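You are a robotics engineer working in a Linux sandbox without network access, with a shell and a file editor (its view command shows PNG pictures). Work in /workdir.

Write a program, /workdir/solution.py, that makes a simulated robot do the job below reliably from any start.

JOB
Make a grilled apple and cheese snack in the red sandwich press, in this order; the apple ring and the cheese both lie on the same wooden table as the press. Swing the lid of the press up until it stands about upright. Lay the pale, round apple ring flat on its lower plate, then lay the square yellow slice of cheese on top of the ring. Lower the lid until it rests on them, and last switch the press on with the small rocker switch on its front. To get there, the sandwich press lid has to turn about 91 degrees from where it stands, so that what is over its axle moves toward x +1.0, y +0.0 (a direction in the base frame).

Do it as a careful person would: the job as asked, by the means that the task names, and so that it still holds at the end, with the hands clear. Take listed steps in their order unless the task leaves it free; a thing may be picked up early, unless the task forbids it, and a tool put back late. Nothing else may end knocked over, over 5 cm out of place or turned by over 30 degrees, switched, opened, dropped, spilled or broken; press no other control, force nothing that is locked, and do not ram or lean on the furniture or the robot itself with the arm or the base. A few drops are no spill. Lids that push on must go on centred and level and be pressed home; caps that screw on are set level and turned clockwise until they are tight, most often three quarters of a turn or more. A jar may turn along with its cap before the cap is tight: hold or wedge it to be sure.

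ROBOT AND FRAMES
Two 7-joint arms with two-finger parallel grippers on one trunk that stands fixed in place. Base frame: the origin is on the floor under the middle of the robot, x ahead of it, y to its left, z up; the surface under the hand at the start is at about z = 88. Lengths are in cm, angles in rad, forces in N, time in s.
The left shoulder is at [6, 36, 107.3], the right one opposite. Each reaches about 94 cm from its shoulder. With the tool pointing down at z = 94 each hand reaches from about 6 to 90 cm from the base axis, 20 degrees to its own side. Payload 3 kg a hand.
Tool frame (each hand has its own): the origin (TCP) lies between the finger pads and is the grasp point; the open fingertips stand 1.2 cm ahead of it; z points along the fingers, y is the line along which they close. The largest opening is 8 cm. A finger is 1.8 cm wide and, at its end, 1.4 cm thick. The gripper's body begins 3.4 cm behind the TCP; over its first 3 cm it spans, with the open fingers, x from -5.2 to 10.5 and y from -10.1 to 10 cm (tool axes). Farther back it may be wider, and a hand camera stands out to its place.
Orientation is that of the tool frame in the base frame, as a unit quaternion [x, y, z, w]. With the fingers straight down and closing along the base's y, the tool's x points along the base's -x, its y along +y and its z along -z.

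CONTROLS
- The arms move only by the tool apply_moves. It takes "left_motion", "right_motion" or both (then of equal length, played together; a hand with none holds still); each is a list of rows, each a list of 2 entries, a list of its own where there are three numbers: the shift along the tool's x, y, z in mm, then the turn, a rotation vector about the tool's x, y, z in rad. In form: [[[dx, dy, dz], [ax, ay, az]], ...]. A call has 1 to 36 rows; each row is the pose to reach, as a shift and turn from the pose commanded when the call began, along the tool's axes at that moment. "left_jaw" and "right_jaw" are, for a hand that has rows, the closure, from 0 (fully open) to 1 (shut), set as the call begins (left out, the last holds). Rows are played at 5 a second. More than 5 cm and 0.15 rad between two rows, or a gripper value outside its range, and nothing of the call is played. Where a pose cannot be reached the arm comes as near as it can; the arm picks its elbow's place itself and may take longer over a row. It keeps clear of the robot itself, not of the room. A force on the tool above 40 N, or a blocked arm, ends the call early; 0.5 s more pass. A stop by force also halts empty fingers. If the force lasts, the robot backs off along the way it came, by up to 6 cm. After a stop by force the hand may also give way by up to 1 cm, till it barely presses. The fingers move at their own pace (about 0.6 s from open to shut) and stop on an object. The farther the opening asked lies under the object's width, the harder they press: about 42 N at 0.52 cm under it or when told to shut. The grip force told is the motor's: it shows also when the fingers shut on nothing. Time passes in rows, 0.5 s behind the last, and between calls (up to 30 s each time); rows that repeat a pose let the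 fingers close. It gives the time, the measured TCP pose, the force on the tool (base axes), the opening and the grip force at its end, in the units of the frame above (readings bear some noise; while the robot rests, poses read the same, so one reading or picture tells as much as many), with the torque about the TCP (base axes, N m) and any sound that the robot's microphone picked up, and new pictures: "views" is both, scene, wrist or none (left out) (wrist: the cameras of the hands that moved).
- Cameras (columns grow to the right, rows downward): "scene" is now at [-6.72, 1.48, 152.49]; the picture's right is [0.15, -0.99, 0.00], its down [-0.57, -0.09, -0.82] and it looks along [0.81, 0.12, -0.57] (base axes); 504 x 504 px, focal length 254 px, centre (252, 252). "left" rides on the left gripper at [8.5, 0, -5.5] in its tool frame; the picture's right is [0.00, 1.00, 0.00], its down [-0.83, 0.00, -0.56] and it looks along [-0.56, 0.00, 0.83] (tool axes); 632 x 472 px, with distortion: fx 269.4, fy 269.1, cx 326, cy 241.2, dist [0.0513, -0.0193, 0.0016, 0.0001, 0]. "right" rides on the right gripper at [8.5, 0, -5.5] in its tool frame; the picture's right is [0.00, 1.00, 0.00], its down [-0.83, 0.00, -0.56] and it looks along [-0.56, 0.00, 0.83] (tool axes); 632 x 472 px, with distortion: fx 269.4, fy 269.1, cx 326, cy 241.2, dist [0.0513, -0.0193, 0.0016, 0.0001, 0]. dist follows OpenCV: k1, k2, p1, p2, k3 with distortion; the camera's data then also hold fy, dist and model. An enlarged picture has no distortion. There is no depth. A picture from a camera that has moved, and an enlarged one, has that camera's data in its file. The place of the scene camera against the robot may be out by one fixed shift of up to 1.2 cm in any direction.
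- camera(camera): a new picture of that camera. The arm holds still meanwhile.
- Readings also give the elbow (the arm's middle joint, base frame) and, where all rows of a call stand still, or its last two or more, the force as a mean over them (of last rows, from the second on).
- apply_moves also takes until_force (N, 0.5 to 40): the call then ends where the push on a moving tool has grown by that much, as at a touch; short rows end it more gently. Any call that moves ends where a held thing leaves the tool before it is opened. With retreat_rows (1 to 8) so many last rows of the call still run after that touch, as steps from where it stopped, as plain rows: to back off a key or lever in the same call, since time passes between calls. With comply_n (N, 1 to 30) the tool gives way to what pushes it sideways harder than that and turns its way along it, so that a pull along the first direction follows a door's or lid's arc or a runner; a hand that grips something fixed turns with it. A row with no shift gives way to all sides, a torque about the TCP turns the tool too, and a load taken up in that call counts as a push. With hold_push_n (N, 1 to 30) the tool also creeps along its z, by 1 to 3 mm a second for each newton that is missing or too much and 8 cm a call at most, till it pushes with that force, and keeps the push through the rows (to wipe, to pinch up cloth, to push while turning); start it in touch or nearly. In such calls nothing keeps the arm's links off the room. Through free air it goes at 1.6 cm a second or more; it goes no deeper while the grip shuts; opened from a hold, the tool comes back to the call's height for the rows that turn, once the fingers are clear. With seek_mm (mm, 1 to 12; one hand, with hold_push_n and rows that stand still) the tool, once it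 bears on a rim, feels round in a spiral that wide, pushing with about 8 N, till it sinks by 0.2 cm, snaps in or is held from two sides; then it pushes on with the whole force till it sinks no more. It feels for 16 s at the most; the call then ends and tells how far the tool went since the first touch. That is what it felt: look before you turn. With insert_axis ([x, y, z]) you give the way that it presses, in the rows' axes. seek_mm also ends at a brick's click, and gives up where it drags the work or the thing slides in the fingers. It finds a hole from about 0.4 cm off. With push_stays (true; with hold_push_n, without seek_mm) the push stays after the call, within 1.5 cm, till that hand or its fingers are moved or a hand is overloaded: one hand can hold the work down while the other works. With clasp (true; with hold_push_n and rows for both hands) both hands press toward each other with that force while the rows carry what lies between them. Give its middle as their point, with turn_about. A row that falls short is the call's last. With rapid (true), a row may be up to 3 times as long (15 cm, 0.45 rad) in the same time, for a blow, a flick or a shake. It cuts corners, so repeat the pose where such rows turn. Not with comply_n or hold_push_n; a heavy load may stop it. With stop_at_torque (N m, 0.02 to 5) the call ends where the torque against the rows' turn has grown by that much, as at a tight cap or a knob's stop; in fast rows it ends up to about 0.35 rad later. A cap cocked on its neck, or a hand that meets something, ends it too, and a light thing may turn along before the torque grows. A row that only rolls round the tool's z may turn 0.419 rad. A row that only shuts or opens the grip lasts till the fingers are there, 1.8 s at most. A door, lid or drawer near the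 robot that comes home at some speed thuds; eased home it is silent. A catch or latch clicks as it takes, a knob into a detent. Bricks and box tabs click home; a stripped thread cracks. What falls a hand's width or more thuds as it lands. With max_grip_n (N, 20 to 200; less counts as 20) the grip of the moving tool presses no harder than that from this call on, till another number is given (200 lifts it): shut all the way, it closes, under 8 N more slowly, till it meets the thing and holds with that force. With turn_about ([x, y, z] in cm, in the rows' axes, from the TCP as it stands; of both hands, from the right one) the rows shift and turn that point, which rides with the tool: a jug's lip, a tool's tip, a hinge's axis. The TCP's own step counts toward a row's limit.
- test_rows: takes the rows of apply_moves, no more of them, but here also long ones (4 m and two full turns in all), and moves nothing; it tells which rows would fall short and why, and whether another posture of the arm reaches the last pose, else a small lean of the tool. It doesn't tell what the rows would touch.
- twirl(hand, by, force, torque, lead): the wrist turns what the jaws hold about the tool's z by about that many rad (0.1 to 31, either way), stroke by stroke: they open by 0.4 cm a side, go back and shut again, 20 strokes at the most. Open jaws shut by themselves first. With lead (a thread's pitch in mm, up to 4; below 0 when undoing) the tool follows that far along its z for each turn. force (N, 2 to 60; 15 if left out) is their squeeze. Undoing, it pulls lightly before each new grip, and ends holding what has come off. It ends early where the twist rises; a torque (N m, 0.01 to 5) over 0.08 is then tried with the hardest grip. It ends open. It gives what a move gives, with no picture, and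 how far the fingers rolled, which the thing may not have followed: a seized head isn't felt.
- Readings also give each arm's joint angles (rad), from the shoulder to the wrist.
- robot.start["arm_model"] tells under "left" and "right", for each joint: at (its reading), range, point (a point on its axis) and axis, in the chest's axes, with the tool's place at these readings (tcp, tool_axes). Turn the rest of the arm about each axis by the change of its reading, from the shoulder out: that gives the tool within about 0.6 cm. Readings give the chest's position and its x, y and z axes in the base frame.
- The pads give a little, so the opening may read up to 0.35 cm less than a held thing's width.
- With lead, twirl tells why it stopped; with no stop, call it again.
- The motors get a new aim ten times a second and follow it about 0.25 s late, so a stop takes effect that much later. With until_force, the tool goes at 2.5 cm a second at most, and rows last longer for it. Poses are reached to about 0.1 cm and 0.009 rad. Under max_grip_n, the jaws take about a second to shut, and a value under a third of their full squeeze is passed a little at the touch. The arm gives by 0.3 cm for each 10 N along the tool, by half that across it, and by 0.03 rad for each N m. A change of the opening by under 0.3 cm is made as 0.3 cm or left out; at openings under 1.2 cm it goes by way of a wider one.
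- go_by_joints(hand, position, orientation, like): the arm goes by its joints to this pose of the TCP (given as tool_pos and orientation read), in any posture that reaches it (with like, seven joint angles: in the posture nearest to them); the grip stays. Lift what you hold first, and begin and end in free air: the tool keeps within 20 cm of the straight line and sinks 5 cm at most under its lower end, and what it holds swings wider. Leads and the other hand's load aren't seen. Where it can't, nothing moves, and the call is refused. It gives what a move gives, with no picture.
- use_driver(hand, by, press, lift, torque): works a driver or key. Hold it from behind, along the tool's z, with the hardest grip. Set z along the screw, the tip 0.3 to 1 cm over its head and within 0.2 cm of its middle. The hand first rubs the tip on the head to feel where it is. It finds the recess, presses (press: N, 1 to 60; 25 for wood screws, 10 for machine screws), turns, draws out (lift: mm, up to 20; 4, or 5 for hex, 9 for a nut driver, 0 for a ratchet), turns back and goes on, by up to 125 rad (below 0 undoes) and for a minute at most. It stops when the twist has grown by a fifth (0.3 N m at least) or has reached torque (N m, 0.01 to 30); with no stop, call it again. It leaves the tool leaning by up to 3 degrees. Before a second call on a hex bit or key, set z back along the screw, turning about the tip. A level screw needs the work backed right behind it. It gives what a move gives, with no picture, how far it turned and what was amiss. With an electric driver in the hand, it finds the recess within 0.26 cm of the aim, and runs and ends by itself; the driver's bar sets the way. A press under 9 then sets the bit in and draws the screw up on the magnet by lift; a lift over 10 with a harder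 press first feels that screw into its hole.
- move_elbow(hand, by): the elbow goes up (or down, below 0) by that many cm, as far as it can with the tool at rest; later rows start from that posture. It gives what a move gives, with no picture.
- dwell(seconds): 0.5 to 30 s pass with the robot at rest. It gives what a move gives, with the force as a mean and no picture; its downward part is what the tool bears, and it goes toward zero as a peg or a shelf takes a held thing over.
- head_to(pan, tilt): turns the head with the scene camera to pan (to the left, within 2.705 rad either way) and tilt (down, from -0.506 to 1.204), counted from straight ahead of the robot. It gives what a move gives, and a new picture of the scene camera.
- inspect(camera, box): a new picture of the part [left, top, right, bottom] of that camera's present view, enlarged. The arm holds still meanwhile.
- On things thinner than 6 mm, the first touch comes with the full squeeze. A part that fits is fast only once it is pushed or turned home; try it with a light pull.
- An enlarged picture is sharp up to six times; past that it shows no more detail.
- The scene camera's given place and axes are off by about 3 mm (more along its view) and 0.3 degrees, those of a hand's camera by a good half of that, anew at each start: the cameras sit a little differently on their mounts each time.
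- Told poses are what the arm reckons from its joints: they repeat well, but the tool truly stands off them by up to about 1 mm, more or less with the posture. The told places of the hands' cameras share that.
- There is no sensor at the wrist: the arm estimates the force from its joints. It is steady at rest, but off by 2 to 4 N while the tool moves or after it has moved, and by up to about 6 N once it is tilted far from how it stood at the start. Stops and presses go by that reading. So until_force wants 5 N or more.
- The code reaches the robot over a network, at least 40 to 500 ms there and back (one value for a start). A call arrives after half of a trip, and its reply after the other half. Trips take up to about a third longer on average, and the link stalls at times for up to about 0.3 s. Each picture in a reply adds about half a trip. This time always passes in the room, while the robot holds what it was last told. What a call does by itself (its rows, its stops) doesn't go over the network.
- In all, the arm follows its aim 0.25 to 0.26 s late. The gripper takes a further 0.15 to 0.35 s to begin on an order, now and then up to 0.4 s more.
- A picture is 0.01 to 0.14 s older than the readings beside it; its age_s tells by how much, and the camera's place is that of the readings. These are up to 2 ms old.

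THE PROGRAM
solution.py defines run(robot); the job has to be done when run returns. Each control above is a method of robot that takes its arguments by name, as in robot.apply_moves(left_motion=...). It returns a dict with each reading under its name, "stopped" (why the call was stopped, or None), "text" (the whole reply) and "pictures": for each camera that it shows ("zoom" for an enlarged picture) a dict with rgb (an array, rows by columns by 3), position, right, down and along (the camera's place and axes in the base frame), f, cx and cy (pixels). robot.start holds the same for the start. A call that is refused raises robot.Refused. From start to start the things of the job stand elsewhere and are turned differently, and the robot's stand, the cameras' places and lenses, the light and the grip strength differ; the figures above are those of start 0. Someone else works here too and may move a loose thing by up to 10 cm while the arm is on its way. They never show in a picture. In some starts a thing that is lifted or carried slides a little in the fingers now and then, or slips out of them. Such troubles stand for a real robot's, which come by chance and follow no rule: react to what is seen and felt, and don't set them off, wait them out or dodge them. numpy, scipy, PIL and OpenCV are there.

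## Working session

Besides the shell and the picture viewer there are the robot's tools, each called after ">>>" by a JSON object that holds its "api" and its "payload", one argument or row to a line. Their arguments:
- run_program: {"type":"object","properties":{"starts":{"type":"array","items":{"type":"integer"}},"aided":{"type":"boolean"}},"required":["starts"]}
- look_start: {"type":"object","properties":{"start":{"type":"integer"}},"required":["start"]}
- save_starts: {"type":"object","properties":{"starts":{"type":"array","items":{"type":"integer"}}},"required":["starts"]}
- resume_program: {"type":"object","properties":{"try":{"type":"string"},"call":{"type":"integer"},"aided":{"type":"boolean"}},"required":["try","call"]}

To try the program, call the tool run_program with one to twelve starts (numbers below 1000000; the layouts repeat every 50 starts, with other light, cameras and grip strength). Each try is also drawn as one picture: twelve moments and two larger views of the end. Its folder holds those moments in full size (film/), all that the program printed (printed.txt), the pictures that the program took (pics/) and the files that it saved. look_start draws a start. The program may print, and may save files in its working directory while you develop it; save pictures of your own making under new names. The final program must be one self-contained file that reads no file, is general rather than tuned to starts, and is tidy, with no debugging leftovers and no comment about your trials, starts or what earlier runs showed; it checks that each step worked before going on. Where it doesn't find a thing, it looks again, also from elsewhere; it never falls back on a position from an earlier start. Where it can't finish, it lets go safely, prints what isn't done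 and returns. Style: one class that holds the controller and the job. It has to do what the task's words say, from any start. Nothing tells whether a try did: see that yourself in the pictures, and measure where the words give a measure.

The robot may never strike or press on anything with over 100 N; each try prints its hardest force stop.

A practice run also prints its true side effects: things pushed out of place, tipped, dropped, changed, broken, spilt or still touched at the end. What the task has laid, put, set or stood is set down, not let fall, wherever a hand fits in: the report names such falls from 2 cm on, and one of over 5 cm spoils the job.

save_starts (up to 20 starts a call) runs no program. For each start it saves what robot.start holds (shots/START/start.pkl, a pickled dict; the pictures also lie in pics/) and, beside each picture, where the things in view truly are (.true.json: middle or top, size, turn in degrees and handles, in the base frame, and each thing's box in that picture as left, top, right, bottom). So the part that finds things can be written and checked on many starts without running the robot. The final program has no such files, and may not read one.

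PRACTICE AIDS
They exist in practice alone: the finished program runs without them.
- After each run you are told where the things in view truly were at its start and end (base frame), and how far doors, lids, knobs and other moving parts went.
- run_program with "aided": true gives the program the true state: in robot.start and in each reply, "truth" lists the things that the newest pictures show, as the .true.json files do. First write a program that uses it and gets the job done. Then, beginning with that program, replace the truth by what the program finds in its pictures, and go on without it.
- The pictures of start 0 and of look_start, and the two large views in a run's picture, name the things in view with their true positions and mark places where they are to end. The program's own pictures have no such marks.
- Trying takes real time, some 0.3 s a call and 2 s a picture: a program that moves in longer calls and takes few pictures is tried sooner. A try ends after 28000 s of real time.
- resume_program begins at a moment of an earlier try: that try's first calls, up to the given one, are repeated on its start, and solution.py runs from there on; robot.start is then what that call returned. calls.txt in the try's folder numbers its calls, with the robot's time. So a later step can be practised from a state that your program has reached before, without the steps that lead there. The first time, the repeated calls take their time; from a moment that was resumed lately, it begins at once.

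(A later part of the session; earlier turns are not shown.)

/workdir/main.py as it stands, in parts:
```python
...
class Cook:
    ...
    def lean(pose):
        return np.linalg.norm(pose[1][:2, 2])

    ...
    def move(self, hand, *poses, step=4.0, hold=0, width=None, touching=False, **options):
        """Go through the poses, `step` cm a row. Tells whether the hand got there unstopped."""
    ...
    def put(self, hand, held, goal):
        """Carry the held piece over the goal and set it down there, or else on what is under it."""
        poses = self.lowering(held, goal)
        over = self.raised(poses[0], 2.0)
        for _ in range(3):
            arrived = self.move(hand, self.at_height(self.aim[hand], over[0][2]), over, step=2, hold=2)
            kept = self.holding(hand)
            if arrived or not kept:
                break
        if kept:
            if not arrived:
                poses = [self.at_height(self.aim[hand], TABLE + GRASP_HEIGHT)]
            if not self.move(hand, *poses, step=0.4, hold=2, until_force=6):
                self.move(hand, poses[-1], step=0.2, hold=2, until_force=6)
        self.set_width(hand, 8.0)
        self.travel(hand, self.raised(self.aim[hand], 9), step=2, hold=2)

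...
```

```bash
cd /workdir && for s in 105 154 151; do echo == $s; sed -n '/DROPPED/,$p' runs/018_start$s/log.txt | grep -E "DROP|fit_piece|STOP|slide|w=[4-6]|NONE at" | sed -E 's/q=\[[^]]*\]//; s/share \[[^]]*\]//; s/\([0-9.]*s\)//; s/STOP stopped in/STOP/; s/\((left|right) hand\): the force on the tool//' | cut -c1-110; done
```

```text
== 105
DROPPED apple ring 26.5
   > trace apple ring right share 0.33 NONE at [60.9, -0.09, 93.8] err [13.2, 4.01, 3.3] tyaw -53.0 
   > fit_piece apple ring  [47.91, -4.02, 90.62] normal [-0.81, 0.02, 0.59] true [47.7, -4.1, 90.8] 
#58 t=122 r n=7 [47.95, -4.08, 90.84] F[1.7, 0.3, -0.9] w=6.0 g=17.6   
#59 t=125 r n=13 [59.25, -0.21, 98.93] F[0.5, -0.2, -0.9] w=5.95 g=20.2   
#60 t=127 r n=7 [59.23, -0.21, 98.91] F[0.3, -0.3, -1.1] w=5.95 g=20.3   
#61 t=130 r n=15 [59.72, -0.15, 96.62] F[1.9, 1.2, 0.5] w=5.95 g=20.1  STOP row 9  changed by as much as was a
#62 t=131 r n=11 [59.94, -0.14, 96.37] F[0.9, 1.2, -1.5] w=5.95 g=20.0  STOP row 5  changed by as much as was 
#77 t=164 r n=7 [39.35, -6.2, 89.34] F[2.2, 0.1, -0.8] w=6.47 g=19.2   
#78 t=167 r n=13 [48.48, -3.52, 97.86] F[2.1, 0.6, -1.2] w=6.47 g=19.6   
DROPPED cheese 26
   > trace cheese right share 0.57 NONE at [60.38, -0.06, 94.4] err [13.78, 3.54, 3.75] tyaw 139.0 
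   > fit_piece cheese  [46.82, -3.4, 90.84] normal [-0.59, 0.05, 0.8] true [46.6, -3.6, 91.1] 
#101 t=218 r n=10 [46.87, -3.56, 91.97] F[1.9, 0.2, -1.3] w=7.97 g=0.0  STOP row 8  changed by as much as was 
#103 t=221 r n=6 [47.11, -3.54, 102.67] F[1.4, -0.4, -1.6] w=4.45 g=0.0   
   > slide_clear done 
   > fit_piece cheese  [44.18, -3.83, 88.12] normal [0.02, -0.01, 1.0] true [44.0, -4.0, 88.4] 
#128 t=285 r n=7 [44.21, -3.97, 89.3] F[1.6, 1.4, -0.3] w=6.45 g=19.5   
#129 t=289 r n=16 [60.38, -0.08, 98.12] F[1.0, -0.4, -2.3] w=6.45 g=19.6   
#130 t=291 r n=7 [60.37, -0.08, 98.12] F[0.9, -0.4, -2.2] w=6.45 g=20.0   
#131 t=292 r n=7 [60.34, -0.03, 96.15] F[2.4, 0.3, 0.3] w=6.45 g=19.7   
== 154
DROPPED apple ring 26.3
   > trace apple ring right share 0.32 NONE at [61.0, -0.15, 93.8] err [13.2, -0.65, 3.2] tyaw 171.0 
   > fit_piece apple ring  [48.0, 0.54, 91.08] normal [-0.82, 0.01, 0.58] true [47.8, 0.5, 90.9] 
#58 t=120 r n=7 [47.9, 0.54, 91.39] F[0.7, -0.5, 4.1] w=5.98 g=20.4   
#59 t=122 r n=12 [59.2, -0.19, 98.94] F[-2.2, 0.3, 3.8] w=5.98 g=20.2   
#60 t=124 r n=7 [59.19, -0.18, 98.95] F[-2.2, 0.4, 3.9] w=5.98 g=20.0   
#61 t=126 r n=14 [59.17, -0.14, 97.11] F[-1.0, -1.1, 2.4] w=5.98 g=19.9  STOP row 7  changed by as much as was
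#62 t=128 r n=15 [59.28, -0.16, 96.95] F[-1.4, -0.3, 2.2] w=5.98 g=20.0  STOP row 4  changed by as much as was
#77 t=161 r n=7 [40.87, -0.19, 89.37] F[-1.9, -0.2, 4.0] w=6.45 g=21.2   
#78 t=164 r n=11 [47.89, -0.24, 97.75] F[-2.0, -0.5, 1.3] w=6.45 g=21.2   
DROPPED cheese 26.6
   > trace cheese right share 0.67 NONE at [59.68, -0.07, 94.4] err [13.68, -0.77, 6.45] tyaw 0.0 
#93 t=195 r n=7 [45.27, 0.85, 89.42] F[-1.9, -1.2, 4.2] w=6.45 g=21.0   
#94 t=198 r n=14 [58.78, -0.07, 97.82] F[-3.4, 0.9, 3.1] w=6.45 g=20.8   
#95 t=200 r n=7 [58.77, -0.07, 97.83] F[-3.3, 0.9, 3.1] w=6.45 g=20.9   
#96 t=202 r n=7 [58.69, 0.03, 96.07] F[-1.5, 0.5, 5.1] w=6.45 g=20.6   
== 151
DROPPED apple ring 26.6
   > trace apple ring right share 0.37 NONE at [61.01, -0.14, 93.8] err [13.31, 2.26, 3.4] tyaw 103.0 
   > fit_piece apple ring  [47.69, -2.19, 90.8] normal [-0.83, 0.01, 0.56] true [47.7, -2.4, 90.7] 
#58 t=133 r n=7 [47.71, -2.24, 91.03] F[0.5, 0.4, 2.2] w=5.67 g=16.9   
#59 t=136 r n=12 [59.31, -0.12, 98.89] F[1.4, -0.4, 0.1] w=5.67 g=17.5   
#60 t=138 r n=7 [59.3, -0.11, 98.9] F[1.4, -0.5, 0.0] w=5.67 g=16.9   
#61 t=141 r n=16 [59.28, -0.08, 97.09] F[0.1, 0.4, 1.0] w=5.67 g=17.1  STOP row 6  changed by as much as was a
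#62 t=142 r n=15 [59.38, -0.07, 97.08] F[0.4, -0.1, 0.4] w=5.67 g=17.5  STOP row 3  changed by as much as was 
#78 t=181 l n=7 [38.52, -8.64, 89.36] F[0.8, -0.9, 1.6] w=6.47 g=18.3   
#79 t=185 l n=13 [48.37, -4.5, 97.77] F[-0.5, -0.2, 0.5] w=6.47 g=18.3   
DROPPED cheese 26.2
   > trace cheese left share 0.65 NONE at [59.75, 0.19, 94.4] err [13.35, 4.89, 3.75] tyaw -55.0 
   > fit_piece cheese  [46.51, -4.55, 91.05] normal [-0.57, -0.01, 0.82] true [46.4, -4.7, 91.1] 
#103 t=244 l n=10 [46.88, -4.71, 93.91] F[-1.1, -0.8, 0.7] w=7.97 g=0.6  STOP row 4  changed by as much as was
#107 t=256 l n=30 [46.93, -4.73, 93.85] F[0.0, -1.3, 1.7] w=0.3 g=0.2  STOP row 19  changed by as much as was 
   > slide_clear done 
   > fit_piece cheese  [46.38, -4.58, 91.03] normal [-0.57, -0.01, 0.82] true [46.3, -4.8, 91.0] 
#129 t=310 l n=10 [46.81, -4.67, 93.91] F[-0.4, -1.1, 1.4] w=7.92 g=0.1  STOP row 4  changed by as much as was
#131 t=314 l n=6 [46.84, -4.71, 102.85] F[-0.2, 0.4, -0.5] w=4.42 g=0.0   
#133 t=322 l n=29 [46.85, -4.76, 93.86] F[-2.3, -0.9, 3.5] w=0.47 g=0.1  STOP row 19  changed by as much as wa
   > slide_clear done 
   > fit_piece cheese  [46.46, -4.72, 90.94] normal [-0.55, -0.0, 0.84] true [46.1, -4.8, 91.0] 
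#170 t=419 l n=7 [43.4, -5.46, 89.31] F[1.3, -0.4, 1.0] w=6.7 g=19.3   
#171 t=423 l n=15 [57.98, 0.19, 97.76] F[0.2, -1.4, 0.6] w=6.7 g=18.9   
#172 t=425 l n=7 [57.97, 0.18, 97.76] F[0.1, -1.4, 0.5] w=6.7 g=19.7   
#173 t=427 l n=8 [57.94, 0.11, 95.73] F[0.1, -2.1, 0.9] w=6.7 g=19.4   
```

```bash
cd /workdir && python3 - <<'E'
s=open('main.py').read()
a='''            if not self.move(hand, *poses, step=0.4, hold=2, until_force=6):'''
assert a in s
s=s.replace(a,'''            if not self.move(hand, *poses, step=0.4, hold=2, until_force=6 + 14 * self.lean(held)):''')
open('main.py','w').write(s)
E
cat main.py dbg.py ex8.py > solution.py; echo 'DROP={56:(26.5,None),169:(26.3,None),100:(26.6,None)}' >> solution.py
```

```text
(no output)
```

>>> {"api": "run_program", "payload": {
  "starts": [105,154,151],
  "aided": true
}}

```text
start 105: the program ran to its end; ended at 236 s after 112 calls; force stops 0; side effects: none; picture: runs/019_start105/film.png
truly, at the start (base frame, cm): sandwich press lid middle [60.3, 0.0, 97.3], turned to -0.0 degrees (shut 0.0, open 100.0); apple ring middle [25.2, -11.6, 88.3], turned -56.0 degrees; raclette cheese middle [39.4, -6.4, 88.4], turned 92.0 degrees; sandwich press switch middle [48.9, -11.0, 90.8], turned to -7.0 degrees (shut -7.0, open 7.0); nut mill crank middle [56.6, -42.0, 102.5], turned to 0.0 degrees (shut 0.0, open 360.0)
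truly, at the end (base frame, cm): sandwich press lid middle [78.9, 0.0, 108.6], turned to 100.0 degrees (shut 0.0, open 100.0); apple ring middle [60.8, -0.1, 94.1], turned -9.0 degrees; second sandwich press plate top [60.9, 0.0, 93.8], turned -90.0 degrees; raclette cheese middle [61.1, 0.1, 94.9], turned -180.0 degrees; sandwich press switch middle [48.9, -11.0, 90.8], turned to -7.0 degrees (shut -7.0, open 7.0); nut mill crank middle [56.6, -42.0, 102.5], turned to 0.0 degrees (shut 0.0, open 360.0); white egg middle [34.0, -23.0, 94.2], turned -91.0 degrees; white egg middle [27.0, -23.0, 94.2], turned -91.0 degrees; baking bowl middle [35.0, -42.0, 91.0], turned 144.0 degrees; chilled dough ball middle [35.6, 41.9, 89.6], turned -91.0 degrees; chilled dough ball middle [30.1, 41.9, 89.6], turned -91.0 degrees; wafer iron dial middle [49.8, 39.5, 92.2], turned to 0.0 degrees (shut 0.0, open 60.0); chilled dough ball middle [35.6, 47.7, 89.6], turned -91.0 degrees; chilled dough ball middle [30.1, 47.7, 89.6], turned -91.0 degrees; egg cup middle [34.0, -23.0, 90.2], turned -90.0 degrees; wafer iron lid middle [62.1, 44.0, 98.5], turned to -0.0 degrees (shut 0.0, open 100.0)
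truly, parts that move: sandwich press lid turns from 0 (shut) to 100 (open) degrees: -0 at the start, -0 to 100 on the way, 100 at the end; sandwich press switch turns from -7 (shut) to 7 (open) degrees: -7 at the start, -7 to -7 on the way, -7 at the end; nut mill crank turns from 0 (shut) to 360 (open) degrees: 0 at the start, 0 to 0 on the way, 0 at the end; wafer iron dial turns from 0 (shut) to 60 (open) degrees: 0 at the start, 0 to 0 on the way, 0 at the end; wafer iron lid turns from 0 (shut) to 100 (open) degrees: -0 at the start, -0 to -0 on the way, -0 at the end; top tin drawer slides from 0 (shut) to 410 (open) mm: 0 at the start, 0 to 0 on the way, 0 at the end

start 154: the program ran to its end; ended at 181 s after 86 calls; force stops 0; side effects: none; picture: runs/019_start154/film.png
truly, at the start (base frame, cm): sandwich press lid middle [60.3, 0.0, 97.3], turned to -0.0 degrees (shut 0.0, open 100.0); apple ring middle [23.7, 2.0, 88.3], turned -169.0 degrees; raclette cheese middle [40.7, -0.1, 88.4], turned -44.0 degrees; sandwich press switch middle [48.9, -11.0, 90.8], turned to -7.0 degrees (shut -7.0, open 7.0)
truly, at the end (base frame, cm): sandwich press lid middle [78.9, 0.0, 108.6], turned to 100.0 degrees (shut 0.0, open 100.0); apple ring middle [60.5, 0.0, 94.1], turned 172.0 degrees; second sandwich press plate top [60.9, 0.0, 93.8], turned -90.0 degrees; raclette cheese middle [60.8, 0.0, 94.9], turned -90.0 degrees; sandwich press switch middle [48.9, -11.0, 90.8], turned to -7.0 degrees (shut -7.0, open 7.0); nut mill crank middle [56.6, -42.0, 102.5], turned to 0.0 degrees (shut 0.0, open 360.0); white egg middle [34.0, -23.0, 94.2], turned -91.0 degrees; white egg middle [27.0, -23.0, 94.2], turned -91.0 degrees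; baking bowl middle [35.0, -42.0, 91.0], turned 144.0 degrees; chilled dough ball middle [35.6, 41.9, 89.6], turned -91.0 degrees; chilled dough ball middle [30.1, 41.9, 89.6], turned -91.0 degrees; wafer iron dial middle [49.8, 39.5, 92.2], turned to 0.0 degrees (shut 0.0, open 60.0); chilled dough ball middle [35.6, 47.7, 89.6], turned -91.0 degrees; chilled dough ball middle [30.1, 47.7, 89.6], turned -91.0 degrees; egg cup middle [34.0, -23.0, 90.2], turned -90.0 degrees; wafer iron lid middle [62.1, 44.0, 98.5], turned to -0.0 degrees (shut 0.0, open 100.0)
truly, parts that move: sandwich press lid turns from 0 (shut) to 100 (open) degrees: -0 at the start, -0 to 100 on the way, 100 at the end; sandwich press switch turns from -7 (shut) to 7 (open) degrees: -7 at the start, -7 to -7 on the way, -7 at the end; wafer iron dial turns from 0 (shut) to 60 (open) degrees: 0 at the start, 0 to 0 on the way, 0 at the end; wafer iron lid turns from 0 (shut) to 100 (open) degrees: -0 at the start, -0 to -0 on the way, -0 at the end; nut mill crank turns from 0 (shut) to 360 (open) degrees: 0 at the start, 0 to 0 on the way, 0 at the end; top tin drawer slides from 0 (shut) to 410 (open) mm: 0 at the start, 0 to 0 on the way, 0 at the end

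start 151: the program ran to its end; ended at 193 s after 85 calls; force stops 0; side effects: none; picture: runs/019_start151/film.png
truly, at the start (base frame, cm): sandwich press lid middle [60.3, 0.0, 97.3], turned to -0.0 degrees (shut 0.0, open 100.0); apple ring middle [25.2, -7.6, 88.3], turned 100.0 degrees; raclette cheese middle [38.4, -8.9, 88.4], turned -7.0 degrees; sandwich press switch middle [48.9, -11.0, 90.8], turned to -7.0 degrees (shut -7.0, open 7.0); nut mill crank middle [56.6, -42.0, 102.5], turned to 0.0 degrees (shut 0.0, open 360.0)
truly, at the end (base frame, cm): sandwich press lid middle [78.9, 0.0, 108.6], turned to 100.0 degrees (shut 0.0, open 100.0); apple ring middle [60.5, -0.2, 94.1], turned 113.0 degrees; second sandwich press plate top [60.9, 0.0, 93.8], turned -90.0 degrees; raclette cheese middle [60.4, 0.0, 94.9], turned -90.0 degrees; sandwich press switch middle [48.9, -11.0, 90.8], turned to -7.0 degrees (shut -7.0, open 7.0); nut mill crank middle [56.6, -42.0, 102.5], turned to 0.0 degrees (shut 0.0, open 360.0); white egg middle [34.0, -23.0, 94.2], turned -91.0 degrees; white egg middle [27.0, -23.0, 94.2], turned -91.0 degrees; baking bowl middle [35.0, -42.0, 91.0], turned 144.0 degrees; chilled dough ball middle [35.6, 41.9, 89.6], turned -91.0 degrees; chilled dough ball middle [30.1, 41.9, 89.6], turned -91.0 degrees; wafer iron dial middle [49.8, 39.5, 92.2], turned to 0.0 degrees (shut 0.0, open 60.0); chilled dough ball middle [35.6, 47.7, 89.6], turned -91.0 degrees; egg cup middle [34.0, -23.0, 90.2], turned -90.0 degrees; chilled dough ball middle [30.1, 47.7, 89.6], turned -91.0 degrees; egg cup middle [27.0, -23.0, 90.2], turned -90.0 degrees
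truly, parts that move: sandwich press lid turns from 0 (shut) to 100 (open) degrees: -0 at the start, -0 to 100 on the way, 100 at the end; sandwich press switch turns from -7 (shut) to 7 (open) degrees: -7 at the start, -7 to -7 on the way, -7 at the end; nut mill crank turns from 0 (shut) to 360 (open) degrees: 0 at the start, 0 to 0 on the way, 0 at the end; wafer iron dial turns from 0 (shut) to 60 (open) degrees: 0 at the start, 0 to 0 on the way, 0 at the end; wafer iron lid turns from 0 (shut) to 100 (open) degrees: -0 at the start, -0 to -0 on the way, -0 at the end; top tin drawer slides from 0 (shut) to 410 (open) mm: 0 at the start, 0 to 0 on the way, 0 at the end
```

```bash
cd /workdir && for s in 105 154 151; do echo == $s; sed -n '/DROPPED/,$p' runs/019_start$s/log.txt | grep -E "DROP|fit_piece|STOP|slide|w=[4-6]|NONE at" | sed -E 's/q=\[[^]]*\]//; s/share \[[^]]*\]//; s/\([0-9.]*s\)//; s/STOP stopped in/STOP/; s/\((left|right) hand\): the force on the tool//' | cut -c1-110 | head -9; done
```

```text
== 105
DROPPED apple ring 26.5
   > trace apple ring right share 0.37 NONE at [60.9, -0.13, 93.8] err [13.1, 4.07, 3.2] tyaw -53.0 
   > fit_piece apple ring  [47.99, -4.06, 90.68] normal [-0.82, 0.01, 0.57] true [47.8, -4.2, 90.9] 
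#58 t=122 r n=7 [47.97, -4.19, 90.89] F[0.7, 0.2, -0.5] w=5.97 g=19.7   
#59 t=126 r n=13 [59.2, -0.17, 98.95] F[2.0, -0.4, -1.0] w=4.9 g=0.0  STOP row 13 (right hand): the held thing
   > fit_piece apple ring  [58.12, 0.07, 94.0] normal [0.03, -0.02, 1.0] true [58.0, 0.0, 94.1] 
#84 t=178 r n=7 [58.17, -0.0, 95.16] F[1.3, 1.1, -0.7] w=5.95 g=18.1   
#85 t=180 r n=6 [60.88, -0.11, 97.28] F[0.6, -0.1, -1.5] w=5.95 g=17.7   
#86 t=182 r n=7 [60.88, -0.11, 97.28] F[0.7, -0.3, -1.4] w=5.95 g=17.7   
== 154
DROPPED apple ring 26.3
   > trace apple ring right share 0.32 NONE at [60.92, -0.12, 93.8] err [13.22, -0.62, 3.3] tyaw 167.0 
   > fit_piece apple ring  [47.81, 0.3, 90.76] normal [-0.82, 0.01, 0.57] true [47.7, 0.5, 90.8] 
#58 t=122 r n=7 [48.1, 0.56, 90.93] F[-1.5, 0.6, 1.7] w=5.95 g=20.3   
#59 t=124 r n=12 [59.2, -0.05, 98.9] F[-4.2, -1.0, 2.6] w=5.95 g=19.7   
#60 t=126 r n=7 [59.2, -0.05, 98.91] F[-4.2, -1.0, 2.7] w=5.95 g=19.5   
#61 t=130 r n=14 [60.71, -0.0, 95.43] F[-0.5, -0.9, 8.8] w=5.95 g=20.0   
#76 t=164 l n=7 [40.08, -0.96, 89.36] F[0.4, 1.0, -0.7] w=6.45 g=20.7   
#77 t=168 l n=17 [59.86, 0.12, 97.78] F[0.3, 0.9, 0.1] w=6.45 g=20.6   
== 151
DROPPED apple ring 26.6
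   > trace apple ring right share 0.28 NONE at [61.05, -0.13, 93.8] err [13.15, 2.17, 3.4] tyaw 102.0 
   > fit_piece apple ring  [47.86, -2.11, 90.76] normal [-0.84, 0.01, 0.54] true [47.9, -2.3, 90.7] 
#58 t=134 r n=7 [47.93, -2.12, 91.05] F[-0.3, -2.0, 2.4] w=5.67 g=17.1   
#59 t=137 r n=13 [59.23, -0.07, 98.97] F[-0.6, -0.4, -0.3] w=5.22 g=0.0  STOP row 13 (right hand): the held th
#75 t=173 r n=7 [38.42, -8.75, 89.38] F[-0.6, -1.5, 0.6] w=6.47 g=17.9   
#76 t=177 r n=19 [60.47, -0.01, 97.81] F[1.1, -2.0, -0.1] w=6.47 g=18.1   
#77 t=179 r n=7 [60.48, -0.01, 97.79] F[0.9, -2.0, -0.2] w=6.47 g=17.8   
#78 t=182 r n=7 [60.58, 0.02, 95.86] F[0.9, -1.7, 0.1] w=6.47 g=18.4   
```

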